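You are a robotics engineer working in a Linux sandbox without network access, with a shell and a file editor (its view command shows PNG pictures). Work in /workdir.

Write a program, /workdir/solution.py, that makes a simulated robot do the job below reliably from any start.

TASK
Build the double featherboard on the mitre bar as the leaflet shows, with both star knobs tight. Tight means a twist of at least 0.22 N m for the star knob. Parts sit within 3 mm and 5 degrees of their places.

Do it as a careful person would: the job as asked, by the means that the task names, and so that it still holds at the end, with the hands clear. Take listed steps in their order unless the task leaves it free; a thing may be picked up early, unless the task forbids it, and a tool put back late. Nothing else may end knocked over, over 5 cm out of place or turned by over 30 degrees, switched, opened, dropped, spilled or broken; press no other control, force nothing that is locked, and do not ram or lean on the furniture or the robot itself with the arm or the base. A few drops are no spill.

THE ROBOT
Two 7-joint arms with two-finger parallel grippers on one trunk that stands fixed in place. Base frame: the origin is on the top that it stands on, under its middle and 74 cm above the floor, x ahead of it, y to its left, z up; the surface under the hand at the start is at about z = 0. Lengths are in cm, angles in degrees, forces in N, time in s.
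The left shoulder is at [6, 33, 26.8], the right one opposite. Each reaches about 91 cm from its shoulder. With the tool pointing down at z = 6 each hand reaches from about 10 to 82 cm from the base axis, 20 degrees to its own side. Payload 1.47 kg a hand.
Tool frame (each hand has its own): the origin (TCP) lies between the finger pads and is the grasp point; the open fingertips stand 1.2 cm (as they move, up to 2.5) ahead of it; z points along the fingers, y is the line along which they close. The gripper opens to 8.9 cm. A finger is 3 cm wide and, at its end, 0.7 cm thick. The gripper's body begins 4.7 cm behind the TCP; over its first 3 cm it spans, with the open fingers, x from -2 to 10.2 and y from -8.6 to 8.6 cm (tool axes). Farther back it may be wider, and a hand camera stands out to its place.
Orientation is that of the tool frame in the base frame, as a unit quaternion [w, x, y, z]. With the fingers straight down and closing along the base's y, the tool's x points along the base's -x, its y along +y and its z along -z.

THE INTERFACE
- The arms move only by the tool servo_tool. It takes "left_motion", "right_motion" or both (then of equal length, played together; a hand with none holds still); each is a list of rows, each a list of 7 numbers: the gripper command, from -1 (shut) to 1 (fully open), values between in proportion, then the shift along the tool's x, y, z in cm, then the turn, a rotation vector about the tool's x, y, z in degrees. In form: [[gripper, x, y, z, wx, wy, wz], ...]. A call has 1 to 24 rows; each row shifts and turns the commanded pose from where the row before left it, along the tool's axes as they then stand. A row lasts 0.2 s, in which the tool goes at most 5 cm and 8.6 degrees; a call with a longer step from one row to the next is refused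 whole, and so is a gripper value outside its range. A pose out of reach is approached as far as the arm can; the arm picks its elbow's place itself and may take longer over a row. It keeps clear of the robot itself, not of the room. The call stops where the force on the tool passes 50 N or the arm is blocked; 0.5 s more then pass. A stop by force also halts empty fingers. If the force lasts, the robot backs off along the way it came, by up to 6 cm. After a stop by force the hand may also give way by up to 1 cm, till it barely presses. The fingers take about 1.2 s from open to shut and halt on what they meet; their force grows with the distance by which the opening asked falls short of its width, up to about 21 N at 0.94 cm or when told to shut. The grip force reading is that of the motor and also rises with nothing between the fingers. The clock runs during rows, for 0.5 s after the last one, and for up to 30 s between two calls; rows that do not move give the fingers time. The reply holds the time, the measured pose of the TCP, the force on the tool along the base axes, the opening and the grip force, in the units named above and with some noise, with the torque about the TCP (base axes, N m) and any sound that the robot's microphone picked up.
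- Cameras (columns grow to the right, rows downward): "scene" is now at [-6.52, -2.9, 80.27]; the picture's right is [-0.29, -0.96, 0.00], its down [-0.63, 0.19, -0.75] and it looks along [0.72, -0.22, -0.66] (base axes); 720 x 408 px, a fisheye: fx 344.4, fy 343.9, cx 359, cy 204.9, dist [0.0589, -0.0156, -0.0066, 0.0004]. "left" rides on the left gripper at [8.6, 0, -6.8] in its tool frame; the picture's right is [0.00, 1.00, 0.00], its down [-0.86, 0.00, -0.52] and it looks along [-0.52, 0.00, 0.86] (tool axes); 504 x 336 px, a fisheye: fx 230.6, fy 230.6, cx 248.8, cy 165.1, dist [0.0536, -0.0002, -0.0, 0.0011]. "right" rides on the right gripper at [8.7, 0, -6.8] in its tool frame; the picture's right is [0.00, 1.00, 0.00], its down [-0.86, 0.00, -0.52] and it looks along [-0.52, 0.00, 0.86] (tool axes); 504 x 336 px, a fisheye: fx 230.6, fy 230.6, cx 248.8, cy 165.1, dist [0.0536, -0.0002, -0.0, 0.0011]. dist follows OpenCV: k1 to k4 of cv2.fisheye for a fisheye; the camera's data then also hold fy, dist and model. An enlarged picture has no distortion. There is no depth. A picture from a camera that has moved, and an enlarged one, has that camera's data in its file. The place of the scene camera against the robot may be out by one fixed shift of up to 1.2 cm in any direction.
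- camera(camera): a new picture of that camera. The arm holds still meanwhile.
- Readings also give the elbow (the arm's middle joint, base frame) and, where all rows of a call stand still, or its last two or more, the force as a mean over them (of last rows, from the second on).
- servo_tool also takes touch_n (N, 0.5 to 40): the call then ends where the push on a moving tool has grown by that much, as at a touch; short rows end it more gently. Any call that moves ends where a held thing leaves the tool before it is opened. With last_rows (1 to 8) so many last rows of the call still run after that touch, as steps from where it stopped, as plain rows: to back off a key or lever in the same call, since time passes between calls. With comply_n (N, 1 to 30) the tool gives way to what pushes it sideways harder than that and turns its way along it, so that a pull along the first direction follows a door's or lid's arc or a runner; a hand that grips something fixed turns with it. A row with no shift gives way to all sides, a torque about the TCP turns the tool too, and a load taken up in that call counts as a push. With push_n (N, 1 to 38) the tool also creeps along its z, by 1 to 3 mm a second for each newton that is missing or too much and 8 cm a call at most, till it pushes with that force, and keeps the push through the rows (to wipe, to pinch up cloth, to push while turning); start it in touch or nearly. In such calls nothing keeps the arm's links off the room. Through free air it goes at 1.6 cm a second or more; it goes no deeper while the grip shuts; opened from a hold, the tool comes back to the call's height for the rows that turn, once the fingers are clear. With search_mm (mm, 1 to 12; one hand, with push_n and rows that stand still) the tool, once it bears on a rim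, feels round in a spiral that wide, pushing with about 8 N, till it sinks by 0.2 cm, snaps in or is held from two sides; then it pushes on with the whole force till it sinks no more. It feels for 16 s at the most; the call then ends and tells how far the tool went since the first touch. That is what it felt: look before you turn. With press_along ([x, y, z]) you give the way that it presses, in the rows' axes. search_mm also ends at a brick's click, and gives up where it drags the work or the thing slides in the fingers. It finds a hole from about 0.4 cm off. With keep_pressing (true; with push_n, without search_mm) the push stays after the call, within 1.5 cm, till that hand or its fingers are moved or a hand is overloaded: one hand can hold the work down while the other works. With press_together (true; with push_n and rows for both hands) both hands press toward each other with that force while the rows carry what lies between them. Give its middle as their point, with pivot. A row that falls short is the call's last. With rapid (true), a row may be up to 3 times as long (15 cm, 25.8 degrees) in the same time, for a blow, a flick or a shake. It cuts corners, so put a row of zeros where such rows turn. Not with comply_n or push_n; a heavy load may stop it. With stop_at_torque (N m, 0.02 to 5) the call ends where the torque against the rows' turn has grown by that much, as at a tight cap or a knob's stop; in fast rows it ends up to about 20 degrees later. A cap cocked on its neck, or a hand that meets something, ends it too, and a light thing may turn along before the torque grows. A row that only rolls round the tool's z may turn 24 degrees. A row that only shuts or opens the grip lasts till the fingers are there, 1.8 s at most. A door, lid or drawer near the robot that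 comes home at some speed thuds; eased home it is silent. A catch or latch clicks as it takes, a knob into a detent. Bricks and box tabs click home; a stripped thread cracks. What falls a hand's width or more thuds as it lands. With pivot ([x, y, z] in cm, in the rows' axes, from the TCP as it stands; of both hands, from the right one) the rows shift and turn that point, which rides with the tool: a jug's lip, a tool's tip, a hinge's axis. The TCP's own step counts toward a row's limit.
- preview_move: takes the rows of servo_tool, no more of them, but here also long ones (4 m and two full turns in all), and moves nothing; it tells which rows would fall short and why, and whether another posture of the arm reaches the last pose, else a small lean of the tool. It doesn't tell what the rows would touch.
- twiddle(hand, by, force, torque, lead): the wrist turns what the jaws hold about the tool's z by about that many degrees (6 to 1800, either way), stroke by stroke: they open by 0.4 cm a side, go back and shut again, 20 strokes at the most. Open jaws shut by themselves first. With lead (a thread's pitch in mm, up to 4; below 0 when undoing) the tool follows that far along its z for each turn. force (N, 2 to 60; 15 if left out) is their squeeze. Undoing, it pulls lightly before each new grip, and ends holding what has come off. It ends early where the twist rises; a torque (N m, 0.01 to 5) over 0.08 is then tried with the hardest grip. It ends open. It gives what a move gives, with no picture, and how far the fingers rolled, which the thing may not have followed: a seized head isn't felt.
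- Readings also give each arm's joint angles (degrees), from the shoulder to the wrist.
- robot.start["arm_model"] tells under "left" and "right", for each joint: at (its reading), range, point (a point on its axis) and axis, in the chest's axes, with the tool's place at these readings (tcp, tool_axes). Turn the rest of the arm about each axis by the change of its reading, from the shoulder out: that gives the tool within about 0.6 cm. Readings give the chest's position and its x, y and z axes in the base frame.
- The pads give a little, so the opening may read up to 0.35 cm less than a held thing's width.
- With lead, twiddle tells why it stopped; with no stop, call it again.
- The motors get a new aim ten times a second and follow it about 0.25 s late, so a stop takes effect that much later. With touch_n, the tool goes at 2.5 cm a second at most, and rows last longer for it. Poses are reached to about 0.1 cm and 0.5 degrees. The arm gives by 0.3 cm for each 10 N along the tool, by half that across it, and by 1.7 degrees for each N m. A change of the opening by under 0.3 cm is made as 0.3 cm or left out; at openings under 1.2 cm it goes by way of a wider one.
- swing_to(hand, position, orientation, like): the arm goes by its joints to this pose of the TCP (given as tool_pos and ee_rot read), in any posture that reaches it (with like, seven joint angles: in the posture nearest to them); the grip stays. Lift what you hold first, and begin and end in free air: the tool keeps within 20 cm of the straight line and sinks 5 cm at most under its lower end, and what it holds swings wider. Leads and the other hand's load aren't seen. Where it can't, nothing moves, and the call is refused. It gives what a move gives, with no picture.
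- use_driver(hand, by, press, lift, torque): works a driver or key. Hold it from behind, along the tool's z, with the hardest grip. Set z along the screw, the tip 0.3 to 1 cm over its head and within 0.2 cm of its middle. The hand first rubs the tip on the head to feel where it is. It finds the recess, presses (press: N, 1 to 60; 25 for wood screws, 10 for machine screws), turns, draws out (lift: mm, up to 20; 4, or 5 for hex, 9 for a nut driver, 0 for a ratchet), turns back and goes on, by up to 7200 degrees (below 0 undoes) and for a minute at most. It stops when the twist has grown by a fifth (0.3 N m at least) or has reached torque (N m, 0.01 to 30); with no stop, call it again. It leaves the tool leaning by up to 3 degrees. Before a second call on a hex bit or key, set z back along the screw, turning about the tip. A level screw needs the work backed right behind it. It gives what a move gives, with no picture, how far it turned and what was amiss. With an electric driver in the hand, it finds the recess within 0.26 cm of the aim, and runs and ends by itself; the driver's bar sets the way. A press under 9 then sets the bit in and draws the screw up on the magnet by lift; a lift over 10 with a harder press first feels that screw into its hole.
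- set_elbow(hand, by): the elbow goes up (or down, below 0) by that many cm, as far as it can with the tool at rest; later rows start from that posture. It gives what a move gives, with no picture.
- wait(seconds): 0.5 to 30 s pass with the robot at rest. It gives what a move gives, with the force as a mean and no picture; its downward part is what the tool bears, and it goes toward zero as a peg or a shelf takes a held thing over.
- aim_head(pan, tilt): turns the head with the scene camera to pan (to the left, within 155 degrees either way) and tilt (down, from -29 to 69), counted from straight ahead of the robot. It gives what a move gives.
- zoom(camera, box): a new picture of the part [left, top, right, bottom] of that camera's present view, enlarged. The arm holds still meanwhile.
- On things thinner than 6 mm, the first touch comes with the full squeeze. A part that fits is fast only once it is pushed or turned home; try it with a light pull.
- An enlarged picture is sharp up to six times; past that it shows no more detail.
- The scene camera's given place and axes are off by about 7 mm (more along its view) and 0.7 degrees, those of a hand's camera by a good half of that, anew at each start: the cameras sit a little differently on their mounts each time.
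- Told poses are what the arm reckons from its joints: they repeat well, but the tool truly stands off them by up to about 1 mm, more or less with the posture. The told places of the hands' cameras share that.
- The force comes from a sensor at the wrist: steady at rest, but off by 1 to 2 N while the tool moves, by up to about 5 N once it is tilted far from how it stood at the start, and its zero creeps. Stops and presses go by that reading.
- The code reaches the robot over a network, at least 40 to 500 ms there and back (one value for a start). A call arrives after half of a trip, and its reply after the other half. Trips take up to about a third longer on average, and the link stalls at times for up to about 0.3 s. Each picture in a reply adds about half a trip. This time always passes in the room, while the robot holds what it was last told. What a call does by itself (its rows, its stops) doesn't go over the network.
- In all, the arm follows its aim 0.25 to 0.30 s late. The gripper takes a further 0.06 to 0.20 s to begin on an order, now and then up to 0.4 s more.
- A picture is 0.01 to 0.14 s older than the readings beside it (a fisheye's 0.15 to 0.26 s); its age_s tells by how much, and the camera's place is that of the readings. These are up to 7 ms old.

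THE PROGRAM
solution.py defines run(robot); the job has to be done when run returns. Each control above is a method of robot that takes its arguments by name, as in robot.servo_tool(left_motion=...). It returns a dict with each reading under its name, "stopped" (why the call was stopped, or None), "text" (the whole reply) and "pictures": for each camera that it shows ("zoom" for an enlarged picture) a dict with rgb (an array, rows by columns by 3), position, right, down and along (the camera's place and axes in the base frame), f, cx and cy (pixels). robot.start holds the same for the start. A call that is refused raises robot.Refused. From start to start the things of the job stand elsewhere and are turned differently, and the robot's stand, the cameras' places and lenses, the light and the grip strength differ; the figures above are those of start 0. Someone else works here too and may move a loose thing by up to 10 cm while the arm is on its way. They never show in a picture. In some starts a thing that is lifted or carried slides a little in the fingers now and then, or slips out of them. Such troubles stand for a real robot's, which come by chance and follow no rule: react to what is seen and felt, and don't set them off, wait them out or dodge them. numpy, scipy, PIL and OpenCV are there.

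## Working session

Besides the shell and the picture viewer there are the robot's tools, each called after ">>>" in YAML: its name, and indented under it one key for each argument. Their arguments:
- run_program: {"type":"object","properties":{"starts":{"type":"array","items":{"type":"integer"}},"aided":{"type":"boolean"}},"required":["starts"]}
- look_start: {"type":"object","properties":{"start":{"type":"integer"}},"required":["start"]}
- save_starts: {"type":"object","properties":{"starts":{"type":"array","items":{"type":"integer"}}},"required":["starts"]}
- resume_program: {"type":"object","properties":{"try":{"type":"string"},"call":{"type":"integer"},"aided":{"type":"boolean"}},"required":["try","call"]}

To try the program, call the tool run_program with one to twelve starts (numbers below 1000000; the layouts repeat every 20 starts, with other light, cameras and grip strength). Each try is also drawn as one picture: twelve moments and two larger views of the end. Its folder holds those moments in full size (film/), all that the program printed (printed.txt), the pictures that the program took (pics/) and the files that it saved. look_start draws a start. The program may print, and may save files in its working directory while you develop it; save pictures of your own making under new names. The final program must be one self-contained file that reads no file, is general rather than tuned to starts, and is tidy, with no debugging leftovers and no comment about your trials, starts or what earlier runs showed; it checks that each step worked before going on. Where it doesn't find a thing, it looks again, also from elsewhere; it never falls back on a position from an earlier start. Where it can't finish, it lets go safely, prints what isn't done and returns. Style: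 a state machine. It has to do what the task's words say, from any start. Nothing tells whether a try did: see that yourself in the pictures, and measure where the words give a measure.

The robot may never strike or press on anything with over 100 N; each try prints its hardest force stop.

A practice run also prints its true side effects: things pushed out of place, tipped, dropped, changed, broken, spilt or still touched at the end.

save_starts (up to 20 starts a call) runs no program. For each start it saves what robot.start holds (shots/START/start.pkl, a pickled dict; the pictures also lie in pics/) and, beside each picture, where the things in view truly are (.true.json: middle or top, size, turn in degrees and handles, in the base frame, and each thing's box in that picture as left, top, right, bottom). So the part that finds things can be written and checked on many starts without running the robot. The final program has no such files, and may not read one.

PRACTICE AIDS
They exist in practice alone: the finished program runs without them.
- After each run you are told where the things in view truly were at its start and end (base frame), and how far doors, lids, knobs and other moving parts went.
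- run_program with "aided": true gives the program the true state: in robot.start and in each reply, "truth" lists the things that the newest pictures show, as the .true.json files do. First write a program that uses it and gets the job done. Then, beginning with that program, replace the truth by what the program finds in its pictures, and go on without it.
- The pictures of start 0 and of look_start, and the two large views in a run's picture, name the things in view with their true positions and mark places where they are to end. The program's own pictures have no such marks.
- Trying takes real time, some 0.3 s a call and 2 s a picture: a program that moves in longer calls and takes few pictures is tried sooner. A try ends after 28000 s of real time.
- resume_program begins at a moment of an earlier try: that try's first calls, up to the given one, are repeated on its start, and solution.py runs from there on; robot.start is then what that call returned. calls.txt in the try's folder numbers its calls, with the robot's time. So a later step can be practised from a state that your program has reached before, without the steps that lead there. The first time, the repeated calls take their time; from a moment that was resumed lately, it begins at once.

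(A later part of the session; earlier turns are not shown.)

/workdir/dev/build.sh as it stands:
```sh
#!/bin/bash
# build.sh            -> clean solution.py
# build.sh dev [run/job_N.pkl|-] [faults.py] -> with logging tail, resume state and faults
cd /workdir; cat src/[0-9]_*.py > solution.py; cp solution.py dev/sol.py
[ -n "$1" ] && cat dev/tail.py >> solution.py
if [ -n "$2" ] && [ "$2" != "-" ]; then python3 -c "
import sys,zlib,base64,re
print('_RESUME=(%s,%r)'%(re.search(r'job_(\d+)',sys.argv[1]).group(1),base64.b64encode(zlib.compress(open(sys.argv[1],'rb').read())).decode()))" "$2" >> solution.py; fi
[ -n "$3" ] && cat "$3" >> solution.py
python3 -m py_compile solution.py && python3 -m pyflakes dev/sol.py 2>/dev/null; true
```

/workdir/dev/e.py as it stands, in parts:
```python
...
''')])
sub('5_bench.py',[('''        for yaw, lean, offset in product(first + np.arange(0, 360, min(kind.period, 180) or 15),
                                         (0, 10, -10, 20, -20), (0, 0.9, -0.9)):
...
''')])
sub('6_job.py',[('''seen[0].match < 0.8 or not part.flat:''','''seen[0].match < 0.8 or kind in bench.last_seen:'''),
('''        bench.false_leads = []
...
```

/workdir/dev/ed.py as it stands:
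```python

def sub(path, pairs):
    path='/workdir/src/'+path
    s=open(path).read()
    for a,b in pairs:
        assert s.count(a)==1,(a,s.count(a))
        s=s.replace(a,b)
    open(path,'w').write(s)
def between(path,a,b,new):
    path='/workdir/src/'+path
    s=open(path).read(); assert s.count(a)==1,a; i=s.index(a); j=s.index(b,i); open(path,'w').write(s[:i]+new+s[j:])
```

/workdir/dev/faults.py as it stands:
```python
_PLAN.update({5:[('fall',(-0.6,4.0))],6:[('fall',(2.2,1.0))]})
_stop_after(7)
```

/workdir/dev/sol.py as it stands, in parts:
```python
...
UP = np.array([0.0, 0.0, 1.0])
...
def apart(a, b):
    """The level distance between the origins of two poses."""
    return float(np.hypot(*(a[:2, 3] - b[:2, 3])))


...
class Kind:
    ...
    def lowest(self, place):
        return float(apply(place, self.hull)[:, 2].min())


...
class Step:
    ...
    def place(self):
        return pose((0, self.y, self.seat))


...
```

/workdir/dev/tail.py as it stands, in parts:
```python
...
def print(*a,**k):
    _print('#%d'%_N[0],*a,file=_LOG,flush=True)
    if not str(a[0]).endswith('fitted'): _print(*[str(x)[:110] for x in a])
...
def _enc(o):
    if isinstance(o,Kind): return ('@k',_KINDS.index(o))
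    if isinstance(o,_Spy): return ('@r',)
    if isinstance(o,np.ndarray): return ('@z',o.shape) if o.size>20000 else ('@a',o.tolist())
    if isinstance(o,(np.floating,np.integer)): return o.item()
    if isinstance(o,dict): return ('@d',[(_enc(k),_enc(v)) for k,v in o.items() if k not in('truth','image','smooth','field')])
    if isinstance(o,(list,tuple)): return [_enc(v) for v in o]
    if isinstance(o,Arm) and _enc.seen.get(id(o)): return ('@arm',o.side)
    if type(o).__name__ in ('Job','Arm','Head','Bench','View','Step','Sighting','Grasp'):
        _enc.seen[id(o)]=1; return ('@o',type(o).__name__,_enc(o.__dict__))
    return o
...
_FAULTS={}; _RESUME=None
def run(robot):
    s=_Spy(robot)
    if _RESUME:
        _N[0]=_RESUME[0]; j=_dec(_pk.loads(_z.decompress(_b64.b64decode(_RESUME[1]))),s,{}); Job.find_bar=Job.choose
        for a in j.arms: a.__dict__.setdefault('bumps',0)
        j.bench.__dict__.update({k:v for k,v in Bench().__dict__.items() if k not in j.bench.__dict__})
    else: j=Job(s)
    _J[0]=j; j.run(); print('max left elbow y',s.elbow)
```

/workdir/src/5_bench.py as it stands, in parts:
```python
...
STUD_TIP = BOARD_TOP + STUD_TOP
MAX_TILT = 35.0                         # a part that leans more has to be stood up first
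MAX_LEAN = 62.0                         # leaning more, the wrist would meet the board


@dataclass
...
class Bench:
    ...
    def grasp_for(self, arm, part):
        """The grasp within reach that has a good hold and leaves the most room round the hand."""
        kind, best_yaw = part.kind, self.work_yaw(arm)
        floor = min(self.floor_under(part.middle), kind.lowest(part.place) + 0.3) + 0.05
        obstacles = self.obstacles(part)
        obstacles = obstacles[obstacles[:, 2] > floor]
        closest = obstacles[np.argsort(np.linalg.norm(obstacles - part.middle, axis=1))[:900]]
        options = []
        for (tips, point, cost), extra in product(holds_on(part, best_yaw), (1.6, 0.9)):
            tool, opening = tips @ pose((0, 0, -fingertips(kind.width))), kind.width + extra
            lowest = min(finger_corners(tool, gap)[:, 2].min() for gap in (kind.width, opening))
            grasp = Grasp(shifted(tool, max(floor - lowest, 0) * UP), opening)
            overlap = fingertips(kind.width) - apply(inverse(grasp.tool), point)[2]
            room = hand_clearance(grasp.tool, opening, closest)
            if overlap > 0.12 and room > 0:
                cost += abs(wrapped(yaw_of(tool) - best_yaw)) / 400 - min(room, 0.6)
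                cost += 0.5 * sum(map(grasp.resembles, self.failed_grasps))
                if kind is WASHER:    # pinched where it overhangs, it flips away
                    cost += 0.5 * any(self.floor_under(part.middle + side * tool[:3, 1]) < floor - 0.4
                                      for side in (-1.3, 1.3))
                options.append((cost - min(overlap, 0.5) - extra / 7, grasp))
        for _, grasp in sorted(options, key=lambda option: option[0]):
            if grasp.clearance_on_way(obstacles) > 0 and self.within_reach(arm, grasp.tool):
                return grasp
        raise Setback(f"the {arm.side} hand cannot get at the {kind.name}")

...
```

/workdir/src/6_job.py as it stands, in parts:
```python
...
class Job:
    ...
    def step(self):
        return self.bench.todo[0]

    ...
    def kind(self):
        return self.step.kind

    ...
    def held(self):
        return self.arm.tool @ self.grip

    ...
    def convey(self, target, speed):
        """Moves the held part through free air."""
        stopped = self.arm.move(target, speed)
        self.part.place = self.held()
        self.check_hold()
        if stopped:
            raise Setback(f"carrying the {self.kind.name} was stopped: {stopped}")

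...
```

```bash
cd /workdir && sed -i "s/        for a in j.arms: a.__dict__.setdefault('bumps',0)/        for a in j.arms: a.__dict__.setdefault('bumps',0)\n        j.setbacks=(Setback,s.Refused)/" dev/tail.py && grep "SCAN\| held <\|> miss\|studs <" runs/032_start0/log.txt | sed 's/ SCAN//' | cut -c1-150; grep " sunk" runs/032_start0/log.txt | tail -8; grep truth runs/032_start0/trace.txt | tail -12 | python3 -c "
import sys
for l in sys.stdin: print([x for x in eval(l.split('truth')[1]) if x[0][:5] in ('thick','mitre') and x[1][2]>5])"
```

```text
  #249 studs <28.43 1.91 2.00|0.0 0.0 0.1>
  #262 held <0.02 -0.03 1.98|0.1 0.0 -89.9> <-0.14 0.05 2.04|-0.4 0.0 -89.9> 0.89 thick  ref
  #269 held <0.02 0.05 1.98|-0.4 0.0 -89.9> <0.01 0.05 1.90|-0.3 -0.1 -89.9> 0.73 thick  
  #271 5.00 0 -0.28 False -0.66 dF [2.20 0.90 2.60] p [-0.24 0.04] dp [0.05 -0.06]
  #274 5.00 0 -0.24 False -0.68 dF [1.40 1.10 2.90] p [-0.16 0.03] dp [0.00 -0.05]
  #277 5.00 0 -0.20 False -0.69 dF [0.20 -0.20 0.20] p [-0.21 -0.03] dp [0.04 0.01]
  #280 5.00 0 -0.16 True -0.69 dF [-0.20 -0.20 0.80] p [-0.21 -0.00] dp [0.07 -0.01]
  #283 5.00 0 -0.12 False -0.67 dF [-0.20 1.40 3.30] p [-0.07 0.01] dp [-0.02 -0.01]
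  #286 5.00 0 -0.08 True -0.69 dF [-0.40 0.20 1.00] p [-0.06 0.03] dp [0.02 -0.02]
  #289 5.00 0 -0.04 True -0.65 dF [-0.30 -0.20 0.70] p [0.02 0.00] dp [-0.07 -0.02]
  #292 5.00 0 0.00 True -0.69 dF [-0.40 0.20 1.40] p [0.02 -0.00] dp [-0.03 0.00]
  #295 5.00 0 0.04 True -0.68 dF [-0.50 0.40 0.60] p [0.07 -0.02] dp [-0.06 0.00]
  #298 5.00 0 0.08 True -0.66 dF [-1.00 0.50 1.30] p [0.04 0.01] dp [-0.03 -0.01]
  #301 5.00 0 0.12 True -0.68 dF [-0.80 0.50 1.00] p [0.08 -0.02] dp [-0.05 -0.01]
  #304 5.00 0 0.16 True -0.67 dF [-0.80 0.20 0.50] p [0.11 -0.01] dp [-0.05 0.00]
  #307 5.00 0 0.20 True -0.01 dF [-0.30 0.10 0.90] p [0.13 0.00] dp [0.11 0.01]
  #310 5.00 0 0.24 True -0.02 dF [0.30 0.30 0.60] p [0.22 0.01] dp [0.03 -0.02]
  #313 5.00 0 0.28 True -0.02 dF [-0.10 0.10 1.20] p [0.24 0.01] dp [0.06 -0.02]
  #317 held <0.01 0.05 1.90|-0.3 -0.1 -89.9> <0.00 0.05 1.91|-0.2 -0.2 -89.9> 0.77 thick  
  #319 5.00 1 -0.28 True -0.02 dF [0.00 0.10 0.50] p [0.03 -0.32] dp [-0.00 0.10]
  #322 5.00 1 -0.24 True -0.11 dF [-0.40 0.60 0.40] p [0.01 -0.25] dp [-0.03 0.07]
  #325 5.00 1 -0.20 True -0.15 dF [-0.30 0.50 0.70] p [-0.02 -0.23] dp [-0.01 0.12]
  #328 5.00 1 -0.16 True -0.15 dF [-0.90 0.40 1.00] p [-0.02 -0.09] dp [0.00 -0.03]
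  #331 5.00 1 -0.12 True -0.21 dF [-0.50 0.50 -0.10] p [-0.02 -0.15] dp [-0.01 0.05]
  #334 5.00 1 -0.08 False -0.70 dF [-0.50 1.10 3.60] p [-0.02 -0.12] dp [0.03 0.05]
  #337 5.00 1 -0.04 False -0.68 dF [0.10 -0.20 1.00] p [-0.02 0.04] dp [0.03 -0.07]
  #340 5.00 1 0.00 True -0.69 dF [-0.40 -0.10 0.20] p [-0.01 -0.03] dp [0.00 0.00]
  #343 5.00 1 0.04 True -0.70 dF [0.00 -0.30 0.70] p [0.06 0.00] dp [-0.07 0.02]
  #346 5.00 1 0.08 False -0.70 dF [-0.90 0.40 3.30] p [-0.01 0.10] dp [0.02 -0.04]
  #349 5.00 1 0.12 True -0.68 dF [-0.20 -0.20 0.90] p [-0.04 0.19] dp [0.04 -0.08]
  #352 5.00 1 0.16 True -0.64 dF [-0.20 0.00 0.70] p [-0.03 0.11] dp [0.05 0.01]
  #355 5.00 1 0.20 True -0.64 dF [-0.60 0.10 1.30] p [0.00 0.23] dp [-0.01 -0.03]
  #358 5.00 1 0.24 True -0.63 dF [-0.20 0.00 1.20] p [0.07 0.25] dp [-0.05 -0.03]
  #361 5.00 1 0.28 False -0.64 dF [-0.40 -1.70 3.90] p [-0.01 0.23] dp [0.02 -0.00]
  #365 held <0.00 0.05 1.91|-0.2 -0.2 -89.9> <0.00 0.05 1.91|0.9 -0.9 -89.9> 0.75 thick  
  #367 9.00 0 -0.28 True -0.10 dF [-0.30 -0.30 0.40] p [-0.27 0.02] dp [0.07 -0.11]
  #370 9.00 0 -0.24 True -0.15 dF [-0.20 0.20 -0.30] p [-0.25 -0.01] dp [0.10 -0.07]
  #373 9.00 0 -0.20 True -0.38 dF [0.90 1.70 -0.40] p [-0.16 0.04] dp [0.08 -0.02]
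  #376 9.00 0 -0.16 False -0.64 dF [-1.10 3.40 5.90] p [-0.17 -0.05] dp [0.08 0.03]
  #379 9.00 0 -0.12 False -0.63 dF [-1.10 1.60 4.70] p [-0.11 0.01] dp [0.01 -0.05]
  #382 9.00 0 -0.08 False -0.62 dF [-0.80 1.80 3.30] p [-0.11 -0.07] dp [0.03 0.03]
  #385 9.00 0 -0.04 False -0.59 dF [-1.70 2.50 6.00] p [-0.01 0.03] dp [-0.03 -0.07]
  #388 9.00 0 0.00 False -0.61 dF [-1.30 1.90 6.20] p [0.02 -0.02] dp [-0.03 -0.03]
  #391 9.00 0 0.04 True -0.55 dF [-0.20 0.70 1.50] p [0.05 0.00] dp [-0.03 -0.06]
  #394 9.00 0 0.08 False -0.58 dF [-2.90 2.60 7.00] p [0.13 -0.04] dp [-0.05 -0.01]
  #397 9.00 0 0.12 True -0.60 dF [-0.90 0.70 1.50] p [0.16 -0.03] dp [-0.08 -0.03]
  #400 9.00 0 0.16 False -0.60 dF [-2.10 1.90 5.90] p [0.12 -0.02] dp [0.06 -0.07]
  #403 9.00 0 0.20 True -0.15 dF [0.60 -0.20 0.50] p [0.23 -0.06] dp [0.05 -0.08]
  #406 9.00 0 0.24 True -0.19 dF [0.00 -0.30 0.70] p [0.24 -0.02] dp [0.04 -0.12]
  #409 9.00 0 0.28 True -0.19 dF [-0.30 0.40 1.60] p [0.25 -0.07] dp [0.08 -0.08]
  #413 held <0.00 0.05 1.91|0.9 -0.9 -89.9> <-0.01 0.05 1.74|6.4 -5.0 -89.8> 0.68 thick  
  #415 9.00 1 -0.28 True -0.04 dF [-0.10 -0.10 0.60] p [-0.00 -0.27] dp [0.08 -0.11]
  #418 9.00 1 -0.24 True -0.18 dF [-0.40 0.70 0.40] p [-0.01 -0.27] dp [0.08 0.10]
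  #421 9.00 1 -0.20 True -0.18 dF [-0.30 0.50 0.70] p [0.06 -0.25] dp [0.02 0.08]
  #424 9.00 1 -0.16 True -0.27 dF [-0.70 0.60 1.50] p [0.07 -0.20] dp [-0.00 0.06]
  #427 9.00 1 -0.12 True -0.29 dF [-0.80 -0.10 1.70] p [0.03 -0.14] dp [0.03 0.05]
  #430 9.00 1 -0.08 True -0.29 dF [-0.40 0.40 2.10] p [0.04 -0.06] dp [0.05 -0.00]
  #433 9.00 1 -0.04 True -0.30 dF [-0.50 0.20 1.80] p [0.05 -0.05] dp [0.04 0.02]
  #436 9.00 1 0.00 True -0.29 dF [0.30 0.20 1.60] p [0.08 0.00] dp [-0.03 -0.02]
  #439 9.00 1 0.04 True -0.29 dF [-0.50 -0.10 1.90] p [0.07 0.01] dp [-0.00 0.02]
  #442 9.00 1 0.08 True -0.30 dF [-0.20 -0.20 1.70] p [0.05 0.08] dp [0.02 -0.05]
  #445 9.00 1 0.12 True -0.29 dF [-0.80 0.10 1.70] p [0.05 0.11] dp [0.02 0.00]
  #448 9.00 1 0.16 True -0.31 dF [-0.60 0.10 2.00] p [0.08 0.13] dp [-0.02 0.02]
  #451 9.00 1 0.20 True -0.32 dF [-0.60 -0.20 1.90] p [0.04 0.21] dp [0.02 -0.04]
  #454 9.00 1 0.24 True -0.28 dF [0.30 -2.40 0.70] p [0.07 0.28] dp [-0.00 -0.12]
  #457 9.00 1 0.28 True -0.27 dF [-0.10 -2.60 0.50] p [-0.00 0.28] dp [0.05 -0.11]
  #461 held <-0.01 0.05 1.74|6.4 -5.0 -89.8> <-0.01 0.05 1.70|8.3 -6.2 -89.8> 0.66 thick  
  #462 held <-0.01 0.05 1.70|8.3 -6.2 -89.8> <-0.01 0.06 1.69|9.2 -6.5 -89.8> 0.66 thick  
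#464 > miss 
  #467 held <-0.01 0.06 1.69|9.2 -6.5 -89.8> <-0.01 0.06 1.69|9.5 -6.6 -89.8> 0.65 thick  
#469 > miss 
  #472 held <-0.01 0.06 1.69|9.5 -6.6 -89.8> <-0.01 0.06 1.70|9.6 -6.5 -89.8> 0.66 thick  
#474 > miss 
  #477 held <-0.01 0.06 1.70|9.6 -6.5 -89.8> <-0.02 0.06 1.70|9.8 -6.4 -89.8> 0.65 thick  
#479 > miss 
  #482 held <-0.02 0.06 1.70|9.8 -6.4 -89.8> <-0.02 0.06 1.70|10.0 -6.5 -89.8> 0.63 thick  
#484 > miss 
  #487 held <-0.02 0.06 1.70|10.0 -6.5 -89.8> <-0.02 0.06 1.70|10.0 -6.6 -89.8> 0.63 thick  
#489 > miss 
  #492 held <-0.02 0.06 1.70|10.0 -6.6 -89.8> <-0.02 0.06 1.70|10.0 -6.5 -89.8> 0.63 thick  
#494 > miss 
  #497 held <-0.02 0.06 1.70|10.0 -6.5 -89.8> <-0.02 0.06 1.70|10.1 -6.6 -89.8> 0.63 thick  
#499 > miss 
  #464 sunk 10.14 seat 9.13 True [-0.10 -0.30 0.80]
  #469 sunk 10.15 seat 9.13 True [-0.80 0.20 1.60]
  #474 sunk 10.15 seat 9.13 True [-0.20 -0.60 1.10]
  #479 sunk 10.23 seat 9.13 True [0.00 -0.80 0.50]
  #484 sunk 10.06 seat 9.13 True [0.10 -0.70 1.00]
  #489 sunk 10.21 seat 9.13 True [0.00 -0.50 0.80]
  #494 sunk 10.23 seat 9.13 True [-0.20 -0.40 0.90]
  #499 sunk 10.18 seat 9.13 True [-0.50 -0.20 1.30]
[('thick washer', [28.6, -2.5, 11.8], -81.0, 1), ('mitre bar', [28.5, 2.0, 6.1], -90.0, 0)]
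[('thick washer', [28.6, -2.5, 11.9], -66.0, 1), ('mitre bar', [28.5, 2.1, 6.1], -90.0, 0)]
[('thick washer', [28.5, -2.5, 12.0], -68.0, 6), ('mitre bar', [28.5, 2.0, 6.1], -90.0, 0)]
[('thick washer', [28.5, -2.5, 11.8], -68.0, 3), ('mitre bar', [28.5, 2.1, 6.1], -90.0, 0)]
[('thick washer', [28.5, -2.5, 11.8], -68.0, 3), ('mitre bar', [28.5, 2.1, 6.1], -90.0, 0)]
[('thick washer', [28.6, -2.6, 11.8], -68.0, 0), ('mitre bar', [28.5, 2.1, 6.1], -90.0, 0)]
[('thick washer', [28.6, -2.5, 11.8], -67.0, 0), ('mitre bar', [28.5, 2.1, 6.1], -90.0, 0)]
[('thick washer', [28.6, -2.3, 11.8], -67.0, 0), ('mitre bar', [28.5, 2.1, 6.1], -90.0, 0)]
[('thick washer', [28.5, -2.7, 11.8], -68.0, 0), ('mitre bar', [28.5, 2.1, 6.1], -90.0, 0)]
[('thick washer', [28.4, -2.4, 11.8], -68.0, 0), ('mitre bar', [28.5, 2.1, 6.1], -90.0, 0)]
[('thick washer', [28.7, -2.6, 11.9], -68.0, 1), ('mitre bar', [28.5, 2.1, 6.1], -90.0, 0)]
[('thick washer', [28.2, -2.6, 11.8], -68.0, 1), ('mitre bar', [28.5, 2.1, 6.1], -90.0, 0)]
```

```bash
cd /workdir && python3 - <<'E'
import glob,re
for d in sorted(glob.glob('runs/02[278]*')+glob.glob('runs/030*')):
    L=open(d+'/log.txt').read().split('\n'); out=[]; kind=''
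    for l in L:
        if '> choose' in l: kind=l.split('choose ')[1][:5] if 'choose ' in l else ''
        if kind!='thick': continue
        if ' held <' in l and 'ref' in l: out.append('\n    grip '+re.findall(r'<([^>]*)>',l)[0]+' seen '+re.findall(r'<([^>]*)>',l)[1].split('|')[0]+' :')
        elif ' held <' in l: out.append('z'+re.findall(r'<([^>]*)>',l)[1].split('|')[0].split()[2])
        if ' sunk ' in l: out.append(l.split()[2]+l.split()[5][0])
        if '> miss' in l: out.append('MISS')
    print(d[5:],' '.join(out))
E
```

```text
022_start101 
    grip 0.02 -0.02 2.09|-0.0 0.1 -90.0 seen 0.04 0.00 2.11 : z2.08 9.45F 9.30T 
    grip -0.09 -0.01 2.10|-8.0 7.9 -89.8 seen -0.05 -0.00 2.11 : z2.00 9.62T 9.64T
022_start102 
    grip -0.03 0.05 2.10|-0.0 -0.1 -90.0 seen -0.16 0.07 2.14 : z2.09 9.48F 9.38T 
    grip -0.92 0.05 2.08|-0.0 -0.1 -89.8 seen -1.04 0.07 2.11 : z2.08 9.42F 9.36T
022_start104 
    grip -0.05 0.02 2.08|0.1 0.1 -90.0 seen -0.11 -0.02 2.16 : z2.07 9.57F 9.38T 
    grip -0.96 0.01 2.05|0.3 -0.3 -90.0 seen -0.96 -0.01 2.10 : z1.91 9.62T 9.62T
022_start105 
    grip -0.00 -0.03 2.00|-0.1 -0.1 -90.2 seen -0.04 0.05 2.08 : z1.99 9.54F 9.49T 
    grip -0.16 0.05 2.06|-9.1 6.7 -104.5 seen -0.12 0.05 2.12 : z2.06 9.76T 9.77T
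022_start106 
    grip -0.06 -0.01 2.06|0.1 -0.0 -90.2 seen -0.07 -0.03 2.11 : z2.06 9.42F 9.41T 
    grip -0.91 -0.01 2.02|-0.1 -0.0 -90.1 seen -0.97 -0.03 2.07 : z2.02 9.46F 9.45T
022_start108 
    grip -0.02 0.03 2.06|0.1 0.3 -90.3 seen -0.10 0.03 2.13 : z2.05 9.42F 9.38T 
    grip 0.03 0.02 2.07|0.1 -0.1 -90.2 seen -0.01 0.03 2.15 : z2.07 9.47F 9.38T
027_start107 
    grip -0.02 0.02 2.02|0.1 -0.4 -89.8 seen -0.12 0.02 2.09 : z2.02 9.43F 9.42T 
    grip -0.91 -0.03 1.98|-0.0 -0.1 -90.0 seen -1.03 0.02 2.05 : z1.98 9.52F 9.47T
027_start109 
    grip -0.05 -0.00 2.03|0.0 -0.0 -90.2 seen -0.06 -0.03 2.09 : z1.92 9.54F 9.55T 
    grip -0.88 -0.01 2.00|-0.3 -0.0 -90.2 seen -0.89 -0.03 2.06 : z2.00 9.46F 9.45T
027_start110 
    grip -0.03 0.06 2.22|0.1 0.3 -90.3 seen -0.02 0.04 2.25 : z2.19 9.41F 9.31T 
    grip -0.88 0.00 2.13|-0.1 0.1 -90.0 seen -0.92 0.03 2.16 : z2.13 9.46F 9.33T
027_start111 
    grip 0.01 0.01 1.98|0.0 0.1 -90.0 seen -0.06 0.04 2.04 : z1.98 9.47F 9.44T 
    grip -0.89 0.01 2.05|-0.1 0.3 -89.8 seen -0.95 0.04 2.11 : z2.05 9.43F 9.39T
027_start112 
    grip -0.05 0.00 2.00|0.1 0.1 -90.2 seen -0.10 0.04 2.07 : z2.00 9.52F 9.47T 
    grip -0.92 0.02 1.99|-0.1 0.1 -90.0 seen -0.96 0.04 2.06 : z1.99 9.53T 9.53T
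027_start113 
    grip 0.01 -0.04 2.11|0.0 -0.1 -90.0 seen -0.05 -0.01 2.19 : z2.10 9.37F 9.35T 
    grip -0.92 -0.03 2.07|-0.1 -0.1 -90.0 seen -0.96 -0.00 2.12 : z2.08 9.38F 9.38T
027_start114 
    grip -0.06 0.01 2.07|0.1 0.0 -89.9 seen -0.14 0.05 2.11 : z2.07 9.42F 9.38T 
    grip 0.00 0.01 2.04|0.1 0.1 -89.9 seen -0.07 0.05 2.08 : z2.04 9.44F 9.40T
027_start115 
    grip 0.04 0.02 2.07|0.1 0.1 -90.0 seen -0.05 0.01 2.15 : z2.06 9.44F 9.34T 
    grip -0.91 -0.00 2.04|0.1 -0.1 -89.8 seen -1.01 0.01 2.09 : z2.04 9.44F 9.43T
027_start116 
    grip 0.00 -0.07 1.99|0.0 0.1 -90.2 seen 0.02 -0.04 2.06 : z1.99 9.49F 9.47T 
    grip 0.02 -0.04 2.02|-0.1 0.1 -90.1 seen 0.01 -0.05 2.06 : z1.87 9.66T 9.66T
027_start117 
    grip 0.04 -0.01 2.04|0.1 0.3 -90.0 seen 0.00 0.03 2.10 : z2.03 9.45F 9.45T 
    grip -0.94 -0.02 2.04|-0.0 0.1 -90.2 seen -0.95 0.03 2.08 : z2.04 9.47F 9.44T
027_start118 
    grip -0.01 -0.00 2.14|0.0 -0.0 -90.2 seen 0.03 -0.06 2.18 : z2.13 10.06T MISS z2.13 10.07T MISS z2.13 9.50F 9.32T 
    grip -0.86 -0.01 1.95|0.1 0.1 -89.8 seen -0.82 -0.06 2.01 : z1.94 10.08T MISS z1.94 10.11T MISS z1.95 9.53T 9.52T
027_start119 
    grip 0.00 -0.00 2.12|-0.0 0.1 -89.8 seen -0.04 0.03 2.19 : z2.12 9.42F 9.33T 
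    grip -0.90 0.02 2.00|-0.1 -0.1 -89.9 seen -0.95 0.03 2.06 : z2.00 9.46F 9.45T
028_start0 
    grip -0.01 -0.03 2.04|0.0 0.1 -90.2 seen -0.16 0.06 2.10 : 
    grip -0.15 -0.00 2.07|-9.0 6.8 -104.8 seen -0.27 0.05 2.14 : z2.06 9.81T MISS z2.06 9.74T 9.71T 
    grip -0.01 -0.02 2.50|-0.1 0.1 89.6 seen -0.14 -0.04 2.54 : 
    grip 0.93 -0.01 2.54|-0.4 0.1 -45.2 seen 0.87 0.06 2.53 : z2.54 9.40F 9.11T
030_start0 
    grip 0.01 0.00 2.03|0.0 -0.0 -90.2 seen -0.14 0.05 2.08 : z2.03 
    grip 0.01 -0.00 2.46|0.2 0.2 164.9 seen 0.04 -0.04 2.55 : z2.46 10.05T MISS z2.46 10.06T MISS z2.44 10.17T MISS z2.47 9.44F 9.14T 
    grip -0.11 -0.00 2.07|-9.3 7.0 -104.6 seen -0.25 0.05 2.12 : z2.08 9.70T 9.70T
```

```bash
cd /workdir/dev && cat > f.py <<'E'
_FAULTS['choose']=lambda j: j.finish if len(j.bench.fitted)>=7 else None
E
cd .. && dev/build.sh dev - dev/f.py
```

```text
(no output)
```

>>> run_program:
  starts: [5200,5201,5203]
  aided: true

```text
start 5200: the program crashed; ended at 91 s after 47 calls; force stops 0; side effects: none; picture: runs/033_start5200/film.png
truly, at the start (base frame, cm): walnut comb middle [41.7, 26.3, 2.8], turned -86.0 degrees; maple comb middle [41.7, -22.8, 2.8], turned -93.0 degrees; clamp strap middle [40.5, 2.0, 3.2], turned -90.0 degrees; spacer middle [31.5, 22.0, 3.1], turned -90.0 degrees; thick washer middle [25.0, 22.0, 3.3], turned -90.0 degrees; spacer middle [31.5, 28.0, 3.1], turned -90.0 degrees; thick washer middle [25.0, 28.0, 3.3], turned -90.0 degrees; star knob middle [29.5, -18.0, 3.4], turned -90.0 degrees; star knob middle [29.5, -25.5, 3.4], turned -90.0 degrees; featherboard leaflet middle [63.6, 7.9, 13.3], turned -88.0 degrees; featherboard kit board middle [34.5, 2.0, 1.8], turned -90.0 degrees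; mitre bar middle [28.5, 2.0, 6.1], turned -90.0 degrees
truly, at the end (base frame, cm): walnut comb middle [41.7, 26.3, 2.8], turned -86.0 degrees; maple comb middle [41.7, -22.8, 2.8], turned -93.0 degrees; clamp strap middle [40.5, 2.0, 3.2], turned -90.0 degrees; spacer middle [31.5, 22.0, 3.1], turned -90.0 degrees; thick washer middle [25.0, 22.0, 3.3], turned -90.0 degrees; spacer middle [31.5, 28.0, 3.1], turned -90.0 degrees; thick washer middle [25.0, 28.0, 3.3], turned -90.0 degrees; star knob middle [29.5, -18.0, 3.4], turned -90.0 degrees; star knob middle [29.5, -25.5, 3.4], turned -90.0 degrees; mitre bar middle [28.5, 2.0, 6.1], turned -90.0 degrees; featherboard kit board middle [34.5, 2.0, 1.8], turned -90.0 degrees; featherboard leaflet middle [63.6, 7.9, 13.3], turned -88.0 degrees
Traceback (most recent call last):
  File "solution.py", line 1776, in run
    _J[0]=j; j.run(); print('max left elbow y',s.elbow)
             ~~~~~^^
  File "solution.py", line 1226, in run
    state = state()
  File "solution.py", line 1748, in g
    _enc.seen={}; _pk.dump(_enc(self),open('job_%d.pkl'%_N[0],'wb'))
                  ~~~~~~~~^^^^^^^^^^^^^^^^^^^^^^^^^^^^^^^^^^^^^^^^^^
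_pickle.PicklingError: Can't pickle <class '<run_path>.Setback'>: import of module '<run_path>' failed

start 5201: the program crashed; ended at 91 s after 47 calls; force stops 0; side effects: none; picture: runs/033_start5201/film.png
truly, at the start (base frame, cm): walnut comb middle [41.7, 21.3, 2.8], turned -86.0 degrees; maple comb middle [41.7, -27.8, 2.8], turned -93.0 degrees; clamp strap middle [40.5, -3.0, 3.2], turned -90.0 degrees; spacer middle [31.5, 17.0, 3.1], turned -90.0 degrees; thick washer middle [25.0, 17.0, 3.3], turned -90.0 degrees; spacer middle [31.5, 23.0, 3.1], turned -90.0 degrees; thick washer middle [25.0, 23.0, 3.3], turned -90.0 degrees; star knob middle [29.5, -23.0, 3.4], turned -90.0 degrees; star knob middle [29.5, -30.5, 3.4], turned -90.0 degrees; mitre bar middle [28.5, -3.0, 6.1], turned -90.0 degrees; featherboard kit board middle [34.5, -3.0, 1.8], turned -90.0 degrees; featherboard leaflet middle [64.1, 7.0, 13.3], turned -91.0 degrees
truly, at the end (base frame, cm): walnut comb middle [41.7, 21.3, 2.8], turned -86.0 degrees; maple comb middle [41.7, -27.8, 2.8], turned -93.0 degrees; clamp strap middle [40.5, -3.0, 3.2], turned -90.0 degrees; spacer middle [31.5, 17.0, 3.1], turned -90.0 degrees; thick washer middle [25.0, 17.0, 3.3], turned -90.0 degrees; spacer middle [31.5, 23.0, 3.1], turned -90.0 degrees; thick washer middle [25.0, 23.0, 3.3], turned -90.0 degrees; star knob middle [29.5, -23.0, 3.4], turned -90.0 degrees; star knob middle [29.5, -30.5, 3.4], turned -90.0 degrees; mitre bar middle [28.5, -3.0, 6.1], turned -90.0 degrees; featherboard kit board middle [34.5, -3.0, 1.8], turned -90.0 degrees; featherboard leaflet middle [64.1, 7.0, 13.3], turned -91.0 degrees
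Traceback (most recent call last):
  File "solution.py", line 1776, in run
    _J[0]=j; j.run(); print('max left elbow y',s.elbow)
             ~~~~~^^
  File "solution.py", line 1226, in run
    state = state()
  File "solution.py", line 1748, in g
    _enc.seen={}; _pk.dump(_enc(self),open('job_%d.pkl'%_N[0],'wb'))
                  ~~~~~~~~^^^^^^^^^^^^^^^^^^^^^^^^^^^^^^^^^^^^^^^^^^
_pickle.PicklingError: Can't pickle <class '<run_path>.Setback'>: import of module '<run_path>' failed

start 5203: the program crashed; ended at 82 s after 47 calls; force stops 0; side effects: none; picture: runs/033_start5203/film.png
truly, at the start (base frame, cm): walnut comb middle [41.8, 31.3, 2.8], turned -86.0 degrees; maple comb middle [41.7, -17.9, 2.8], turned -93.0 degrees; clamp strap middle [40.5, 7.0, 3.2], turned -90.0 degrees; spacer middle [31.5, 27.0, 3.1], turned -90.0 degrees; thick washer middle [25.0, 27.0, 3.3], turned -90.0 degrees; spacer middle [31.5, 33.0, 3.1], turned -90.0 degrees; thick washer middle [25.0, 33.0, 3.3], turned -90.0 degrees; star knob middle [29.5, -13.0, 3.4], turned -90.0 degrees; star knob middle [29.5, -20.5, 3.4], turned -90.0 degrees; featherboard leaflet middle [62.8, 8.5, 13.3], turned -90.0 degrees; featherboard kit board middle [34.5, 7.0, 1.8], turned -90.0 degrees; mitre bar middle [28.5, 7.0, 6.1], turned -90.0 degrees
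truly, at the end (base frame, cm): walnut comb middle [41.8, 31.3, 2.8], turned -86.0 degrees; maple comb middle [41.7, -17.9, 2.8], turned -93.0 degrees; clamp strap middle [40.5, 7.0, 3.2], turned -90.0 degrees; spacer middle [31.5, 27.0, 3.1], turned -90.0 degrees; thick washer middle [25.0, 27.0, 3.3], turned -90.0 degrees; spacer middle [31.5, 33.0, 3.1], turned -90.0 degrees; thick washer middle [25.0, 33.0, 3.3], turned -90.0 degrees; star knob middle [29.5, -13.0, 3.4], turned -90.0 degrees; star knob middle [29.5, -20.5, 3.4], turned -90.0 degrees; mitre bar middle [28.5, 7.0, 6.1], turned -90.0 degrees; featherboard kit board middle [34.5, 7.0, 1.8], turned -90.0 degrees; featherboard leaflet middle [62.8, 8.5, 13.3], turned -90.0 degrees
Traceback (most recent call last):
  File "solution.py", line 1776, in run
    _J[0]=j; j.run(); print('max left elbow y',s.elbow)
             ~~~~~^^
  File "solution.py", line 1226, in run
    state = state()
  File "solution.py", line 1748, in g
    _enc.seen={}; _pk.dump(_enc(self),open('job_%d.pkl'%_N[0],'wb'))
                  ~~~~~~~~^^^^^^^^^^^^^^^^^^^^^^^^^^^^^^^^^^^^^^^^^^
_pickle.PicklingError: Can't pickle <class '<run_path>.Setback'>: import of module '<run_path>' failed
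```

```bash
cd /workdir && sed -i "s/if k not in('truth','image','smooth','field')/if k not in('truth','image','smooth','field','setbacks')/" dev/tail.py && dev/build.sh dev - dev/f.py && grep -c setbacks solution.py
```

```text
6
```

>>> run_program:
  starts: [5200,5201,5203]
  aided: true

```text
start 5200: the program ran to its end; ended at 486 s after 283 calls; force stops 0; side effects: none; picture: runs/034_start5200/film.png
truly, at the start (base frame, cm): walnut comb middle [41.7, 26.3, 2.8], turned -86.0 degrees; maple comb middle [41.7, -22.8, 2.8], turned -93.0 degrees; clamp strap middle [40.5, 2.0, 3.2], turned -90.0 degrees; spacer middle [31.5, 22.0, 3.1], turned -90.0 degrees; thick washer middle [25.0, 22.0, 3.3], turned -90.0 degrees; spacer middle [31.5, 28.0, 3.1], turned -90.0 degrees; thick washer middle [25.0, 28.0, 3.3], turned -90.0 degrees; star knob middle [29.5, -18.0, 3.4], turned -90.0 degrees; star knob middle [29.5, -25.5, 3.4], turned -90.0 degrees; featherboard leaflet middle [63.6, 7.9, 13.3], turned -88.0 degrees; featherboard kit board middle [34.5, 2.0, 1.8], turned -90.0 degrees; mitre bar middle [28.5, 2.0, 6.1], turned -90.0 degrees
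truly, at the end (base frame, cm): walnut comb middle [29.8, 1.3, 3.7], turned -90.0 degrees; maple comb middle [29.8, 1.2, 7.5], turned -90.0 degrees; clamp strap middle [28.6, 2.1, 8.7], turned -90.0 degrees; spacer middle [28.6, -2.5, 5.6], turned -90.0 degrees; thick washer middle [28.6, -2.5, 9.3], turned -90.0 degrees; spacer middle [28.6, 6.6, 5.6], turned -90.0 degrees; thick washer middle [28.6, 6.5, 9.3], turned -113.0 degrees; star knob middle [29.5, -18.0, 3.4], turned -90.0 degrees; star knob middle [29.5, -25.5, 3.4], turned -90.0 degrees; mitre bar middle [28.5, 2.0, 6.1], turned -90.0 degrees; featherboard kit board middle [34.5, 2.0, 1.8], turned -90.0 degrees; featherboard leaflet middle [63.6, 7.9, 13.3], turned -88.0 degrees
the featherboard is built
max left elbow y 32.82

start 5201: the program ran to its end; ended at 500 s after 304 calls; force stops 0; side effects: none; picture: runs/034_start5201/film.png
truly, at the start (base frame, cm): walnut comb middle [41.7, 21.3, 2.8], turned -86.0 degrees; maple comb middle [41.7, -27.8, 2.8], turned -93.0 degrees; clamp strap middle [40.5, -3.0, 3.2], turned -90.0 degrees; spacer middle [31.5, 17.0, 3.1], turned -90.0 degrees; thick washer middle [25.0, 17.0, 3.3], turned -90.0 degrees; spacer middle [31.5, 23.0, 3.1], turned -90.0 degrees; thick washer middle [25.0, 23.0, 3.3], turned -90.0 degrees; star knob middle [29.5, -23.0, 3.4], turned -90.0 degrees; star knob middle [29.5, -30.5, 3.4], turned -90.0 degrees; mitre bar middle [28.5, -3.0, 6.1], turned -90.0 degrees; featherboard kit board middle [34.5, -3.0, 1.8], turned -90.0 degrees; featherboard leaflet middle [64.1, 7.0, 13.3], turned -91.0 degrees
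truly, at the end (base frame, cm): walnut comb middle [29.8, -3.9, 3.7], turned -90.0 degrees; maple comb middle [29.8, -3.9, 7.5], turned -90.0 degrees; clamp strap middle [28.6, -3.0, 8.7], turned -90.0 degrees; spacer middle [28.6, -7.7, 5.6], turned -90.0 degrees; thick washer middle [28.6, -7.6, 9.3], turned -90.0 degrees; spacer middle [28.6, 1.3, 5.6], turned -90.0 degrees; thick washer middle [28.6, 1.4, 9.3], turned -91.0 degrees; star knob middle [29.5, -23.0, 3.4], turned -90.0 degrees; star knob middle [29.5, -30.5, 3.4], turned -90.0 degrees; mitre bar middle [28.6, -3.1, 6.1], turned -90.0 degrees; featherboard kit board middle [34.5, -3.0, 1.8], turned -90.0 degrees; featherboard leaflet middle [64.1, 7.0, 13.3], turned -91.0 degrees
the featherboard is built
max left elbow y 33.1

start 5203: the program ran to its end; ended at 572 s after 376 calls; force stops 0; side effects: none; picture: runs/034_start5203/film.png
truly, at the start (base frame, cm): walnut comb middle [41.8, 31.3, 2.8], turned -86.0 degrees; maple comb middle [41.7, -17.9, 2.8], turned -93.0 degrees; clamp strap middle [40.5, 7.0, 3.2], turned -90.0 degrees; spacer middle [31.5, 27.0, 3.1], turned -90.0 degrees; thick washer middle [25.0, 27.0, 3.3], turned -90.0 degrees; spacer middle [31.5, 33.0, 3.1], turned -90.0 degrees; thick washer middle [25.0, 33.0, 3.3], turned -90.0 degrees; star knob middle [29.5, -13.0, 3.4], turned -90.0 degrees; star knob middle [29.5, -20.5, 3.4], turned -90.0 degrees; featherboard leaflet middle [62.8, 8.5, 13.3], turned -90.0 degrees; featherboard kit board middle [34.5, 7.0, 1.8], turned -90.0 degrees; mitre bar middle [28.5, 7.0, 6.1], turned -90.0 degrees
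truly, at the end (base frame, cm): walnut comb middle [29.6, 6.2, 3.7], turned -90.0 degrees; maple comb middle [29.6, 6.2, 7.5], turned -90.0 degrees; clamp strap middle [28.4, 7.0, 8.7], turned -90.0 degrees; spacer middle [28.4, 2.5, 5.6], turned -90.0 degrees; thick washer middle [28.4, 11.6, 9.3], turned 22.0 degrees; spacer middle [28.4, 11.6, 5.6], turned -90.0 degrees; thick washer middle [28.4, 2.6, 9.3], turned -67.0 degrees; star knob middle [29.5, -13.0, 3.4], turned -90.0 degrees; star knob middle [29.5, -20.5, 3.4], turned -90.0 degrees; mitre bar middle [28.4, 7.1, 6.1], turned -90.0 degrees; featherboard kit board middle [34.5, 7.0, 1.8], turned -90.0 degrees; featherboard leaflet middle [62.8, 8.5, 13.3], turned -90.0 degrees
the walnut comb does not lie as it seemed
the walnut comb has moved
the thick washer does not go onto the studs
the featherboard is built
max left elbow y 34.7
```

```bash
cd /workdir && cat > dev/washers.py <<'E'
import glob,re,sys
for d in sorted(glob.glob('/workdir/runs/%s*'%sys.argv[1])):
    L=open(d+'/log.txt').read().split('\n'); out=[]; kind=''
    for l in L:
        if '> choose' in l: kind=l.split('choose ')[1][:5] if 'choose ' in l else ''
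        if kind!='thick' and len(sys.argv)<3: continue
        if ' held <' in l and 'ref' in l: out.append('\n   '+l.split()[0]+kind+' grip '+re.findall(r'<([^>]*)>',l)[0]+' seen '+re.findall(r'<([^>]*)>',l)[1].split('|')[0]+' :')
        elif ' held <' in l: out.append('z'+re.findall(r'<([^>]*)>',l)[1].split('|')[0].split()[2])
        if ' sunk ' in l: out.append(l.split()[2]+l.split()[5][0])
        if '> miss' in l: out.append('MISS')
    print(d.split('/')[-1],' '.join(out))
E
python3 dev/washers.py 034 all; grep "studs <\|calibrated" runs/034_start5203/log.txt runs/034_start5201/log.txt runs/034_start5200/log.txt| cut -d: -f2 | cut -c1-110
```

```text
034_start5200 
   #64walnu grip -0.03 1.16 2.35|0.3 0.1 -90.2 seen 0.03 1.11 2.40 : z2.35 9.41F 3.28F 2.96T 
   #96space grip -0.05 -0.02 2.82|-0.0 0.1 -90.0 seen 0.02 -0.05 2.86 : z2.82 9.42F 4.88F 4.55T 
   #128space grip -0.01 -0.02 2.73|0.0 -0.0 -90.1 seen 0.06 -0.05 2.77 : z2.73 9.45F 4.84F 4.56T 
   #166maple grip -0.04 -1.22 2.28|-0.1 0.1 90.4 seen -0.08 -1.17 2.32 : z2.29 9.52F 7.07F 6.73T 
   #198clamp grip -0.01 0.03 2.15|0.3 -0.1 90.2 seen 0.02 0.01 2.22 : z2.18 9.37F 9.03F 8.64T 
   #232thick grip 0.01 -0.02 2.06|-0.1 0.1 -90.0 seen 0.06 -0.06 2.13 : z2.07 9.41F 9.39T 
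   #263thick grip -0.11 -0.06 2.03|-9.4 6.9 -104.7 seen -0.09 -0.06 2.09 : z2.03 9.74T 9.73T
034_start5201 
   #64walnu grip -0.01 1.16 2.36|0.0 0.1 -89.9 seen -0.02 1.19 2.38 : z2.36 9.50F 3.34F 2.96T 
   #96space grip 0.02 -0.02 2.79|-0.1 0.1 -89.8 seen 0.04 0.02 2.80 : z2.79 9.42F 4.89F 4.56T 
   #128space grip -0.03 -0.03 2.73|-0.0 0.1 -90.0 seen 0.02 0.02 2.76 : z2.73 10.07T MISS z2.73 9.41F 4.94F 4.58T 
   #171maple grip 0.03 -1.20 2.22|-0.1 0.3 89.8 seen -0.03 -1.21 2.29 : z2.24 9.39F 7.19F 6.77T 
   #203clamp grip 0.01 -0.06 2.13|0.1 -0.1 89.9 seen -0.00 -0.02 2.14 : z2.13 9.43F 9.05F 8.71T 
   #237thick grip -0.00 -0.01 1.99|-0.1 0.0 -90.2 seen -0.03 0.02 2.04 : z1.99 10.07T MISS z1.99 9.49T 9.49T 
   #274thick grip -0.93 -0.02 2.11|0.1 0.1 -90.0 seen -0.95 0.02 2.15 : z2.11 10.04T MISS z2.11 10.08T MISS z2.11 9.41F 9.35T
034_start5203 
   #77walnu grip 0.02 1.20 2.22|-0.0 -0.1 -89.9 seen 0.03 1.21 2.29 : z2.22 9.47F 3.37F 3.06T 
   #109space grip 0.00 -0.01 2.79|0.0 -0.0 -89.8 seen -0.03 0.06 2.85 : z2.80 9.36F 4.99F 4.56T 
   #141space grip 0.00 -0.00 2.77|-0.1 -0.0 -90.3 seen -0.01 0.06 2.85 : z2.79 9.42F 4.90F 4.56T 
   #179maple grip -0.01 -1.24 2.20|0.1 0.1 89.8 seen -0.03 -1.19 2.25 : z2.21 9.46F 7.11F 6.74T 
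   #217clamp grip 0.00 -0.03 2.11|-0.1 0.1 -90.1 seen -0.00 0.04 2.20 : z2.12 9.37F 9.13F 8.74T 
   #246thick grip -0.10 0.01 2.02|-10.4 6.2 -119.8 seen -0.11 0.06 2.13 : z2.02 9.79T MISS z2.02 9.79T MISS z2.00 9.82T MISS z2.00 10.24T MISS z2.01 9.81T MISS z2.01 10.17T MISS z2.01 10.21T MISS z2.01 9.86T MISS 
   #320thick grip -0.01 -0.04 2.49|-0.2 -0.2 164.9 seen -0.04 0.00 2.53 : z2.49 9.38F 9.14T 
   #356thick grip 0.12 0.01 2.01|5.1 -9.0 -60.1 seen 0.03 0.07 2.05 : z2.01 9.75T 9.75T
  #22 calibrated <28.45 6.93 2.00|0.0 0.0 -0.1> <0.12 0.15 0.08|-0.2 0.0 0.6>
  #41 calibrated <28.47 7.05 2.00|0.0 0.0 0.1> <-0.34 0.04 -1.02|-0.5 -0.1 0.5>
  #41 calibrated <28.47 7.05 2.00|0.0 0.0 0.1> <-0.34 0.04 -1.02|-0.5 -0.1 0.5>
  #51 studs <28.43 6.90 2.00|0.0 0.0 -0.1>
  #96 studs <28.38 6.89 2.00|0.0 0.0 -0.1>
  #128 studs <28.38 6.91 2.00|0.0 0.0 -0.2>
  #160 studs <28.37 6.90 2.00|0.0 0.0 -0.3>
  #166 studs <28.39 7.05 2.00|0.0 0.0 -0.0>
  #198 studs <28.39 7.11 2.00|0.0 0.0 0.0>
  #204 studs <28.38 6.91 2.00|0.0 0.0 -0.2>
  #232 studs <28.37 6.93 2.00|0.0 0.0 -0.2>
  #307 studs <28.40 7.14 2.00|0.0 0.0 -0.0>
  #336 studs <28.39 7.14 2.00|0.0 0.0 -0.0>
  #343 studs <28.35 6.97 2.00|0.0 0.0 -0.1>
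  #374 studs <28.38 6.95 2.00|0.0 0.0 -0.1>
  #22 calibrated <28.53 -3.06 2.00|0.0 0.0 0.0> <-0.04 0.15 -0.10|-0.1 0.1 0.1>
  #41 calibrated <28.43 -3.02 2.00|0.0 0.0 0.0> <-0.15 0.19 -0.51|-0.1 -0.3 0.1>
  #41 calibrated <28.43 -3.02 2.00|0.0 0.0 0.0> <-0.15 0.19 -0.51|-0.1 -0.3 0.1>
  #51 studs <28.54 -3.10 2.00|0.0 0.0 -0.0>
  #83 studs <28.54 -3.10 2.00|0.0 0.0 0.2>
  #115 studs <28.56 -3.15 2.00|0.0 0.0 0.3>
  #152 studs <28.58 -3.17 2.00|0.0 0.0 0.2>
  #158 studs <28.51 -3.10 2.00|0.0 0.0 0.1>
  #190 studs <28.50 -3.10 2.00|0.0 0.0 0.2>
  #218 studs <28.51 -3.11 2.00|0.0 0.0 0.2>
  #224 studs <28.58 -3.15 2.00|0.0 0.0 0.3>
  #260 studs <28.55 -3.19 2.00|0.0 0.0 0.3>
  #302 studs <28.60 -3.18 2.00|0.0 0.0 0.3>
  #22 calibrated <28.63 2.12 2.00|0.0 0.0 0.1> <-0.21 0.48 0.07|-0.4 0.0 -0.1>
  #41 calibrated <28.59 1.98 2.00|0.0 0.0 0.1> <-0.39 -0.18 0.44|0.0 0.1 0.2>
  #41 calibrated <28.59 1.98 2.00|0.0 0.0 0.1> <-0.39 -0.18 0.44|0.0 0.1 0.2>
  #51 studs <28.62 2.11 2.00|0.0 0.0 0.1>
  #83 studs <28.65 2.11 2.00|0.0 0.0 0.0>
  #115 studs <28.64 2.14 2.00|0.0 0.0 0.1>
  #147 studs <28.66 2.16 2.00|0.0 0.0 0.0>
  #153 studs <28.64 2.04 2.00|0.0 0.0 0.2>
  #185 studs <28.62 2.04 2.00|0.0 0.0 0.2>
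  #213 studs <28.62 2.05 2.00|0.0 0.0 0.2>
  #219 studs <28.67 2.14 2.00|0.0 0.0 0.0>
  #250 studs <28.68 2.11 2.00|0.0 0.0 0.1>
  #281 studs <28.68 2.12 2.00|0.0 0.0 0.1>
```

```bash
cd /workdir/dev && python3 - <<'E'
from ed import *
sub('5_bench.py',[('''MAX_LEAN = 62.0                         # leaning more, the wrist would meet the board
''','''MAX_LEAN = 62.0                         # leaning more, the wrist would meet the board
MAX_OVERHANG = 0.45                     # fingertips farther below a part would meet the stack too soon
'''),
('''        obstacles = self.obstacles(part)
        obstacles = obstacles[obstacles[:, 2] > floor]
''','''        deepest = max(floor, kind.lowest(part.place) - MAX_OVERHANG)
        obstacles = self.obstacles(part)
        obstacles = obstacles[obstacles[:, 2] > floor]
'''),
('max(floor - lowest, 0) * UP','max(deepest - lowest, 0) * UP')])
sub('6_job.py',[('''        place = self.held()
        return apart(place, self.arm.bar @ self.step.place) < 0.6 and place[2, 3] < STUD_TIP - 0.45
''','''        place = self.held()
        return (apart(place, self.arm.bar @ self.step.place) < 0.6
                and place[2, 3] < STUD_TIP - min(self.kind.height, 0.45))
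''')])
E
cd .. && dev/build.sh dev - dev/f.py
```

```text
(no output)
```

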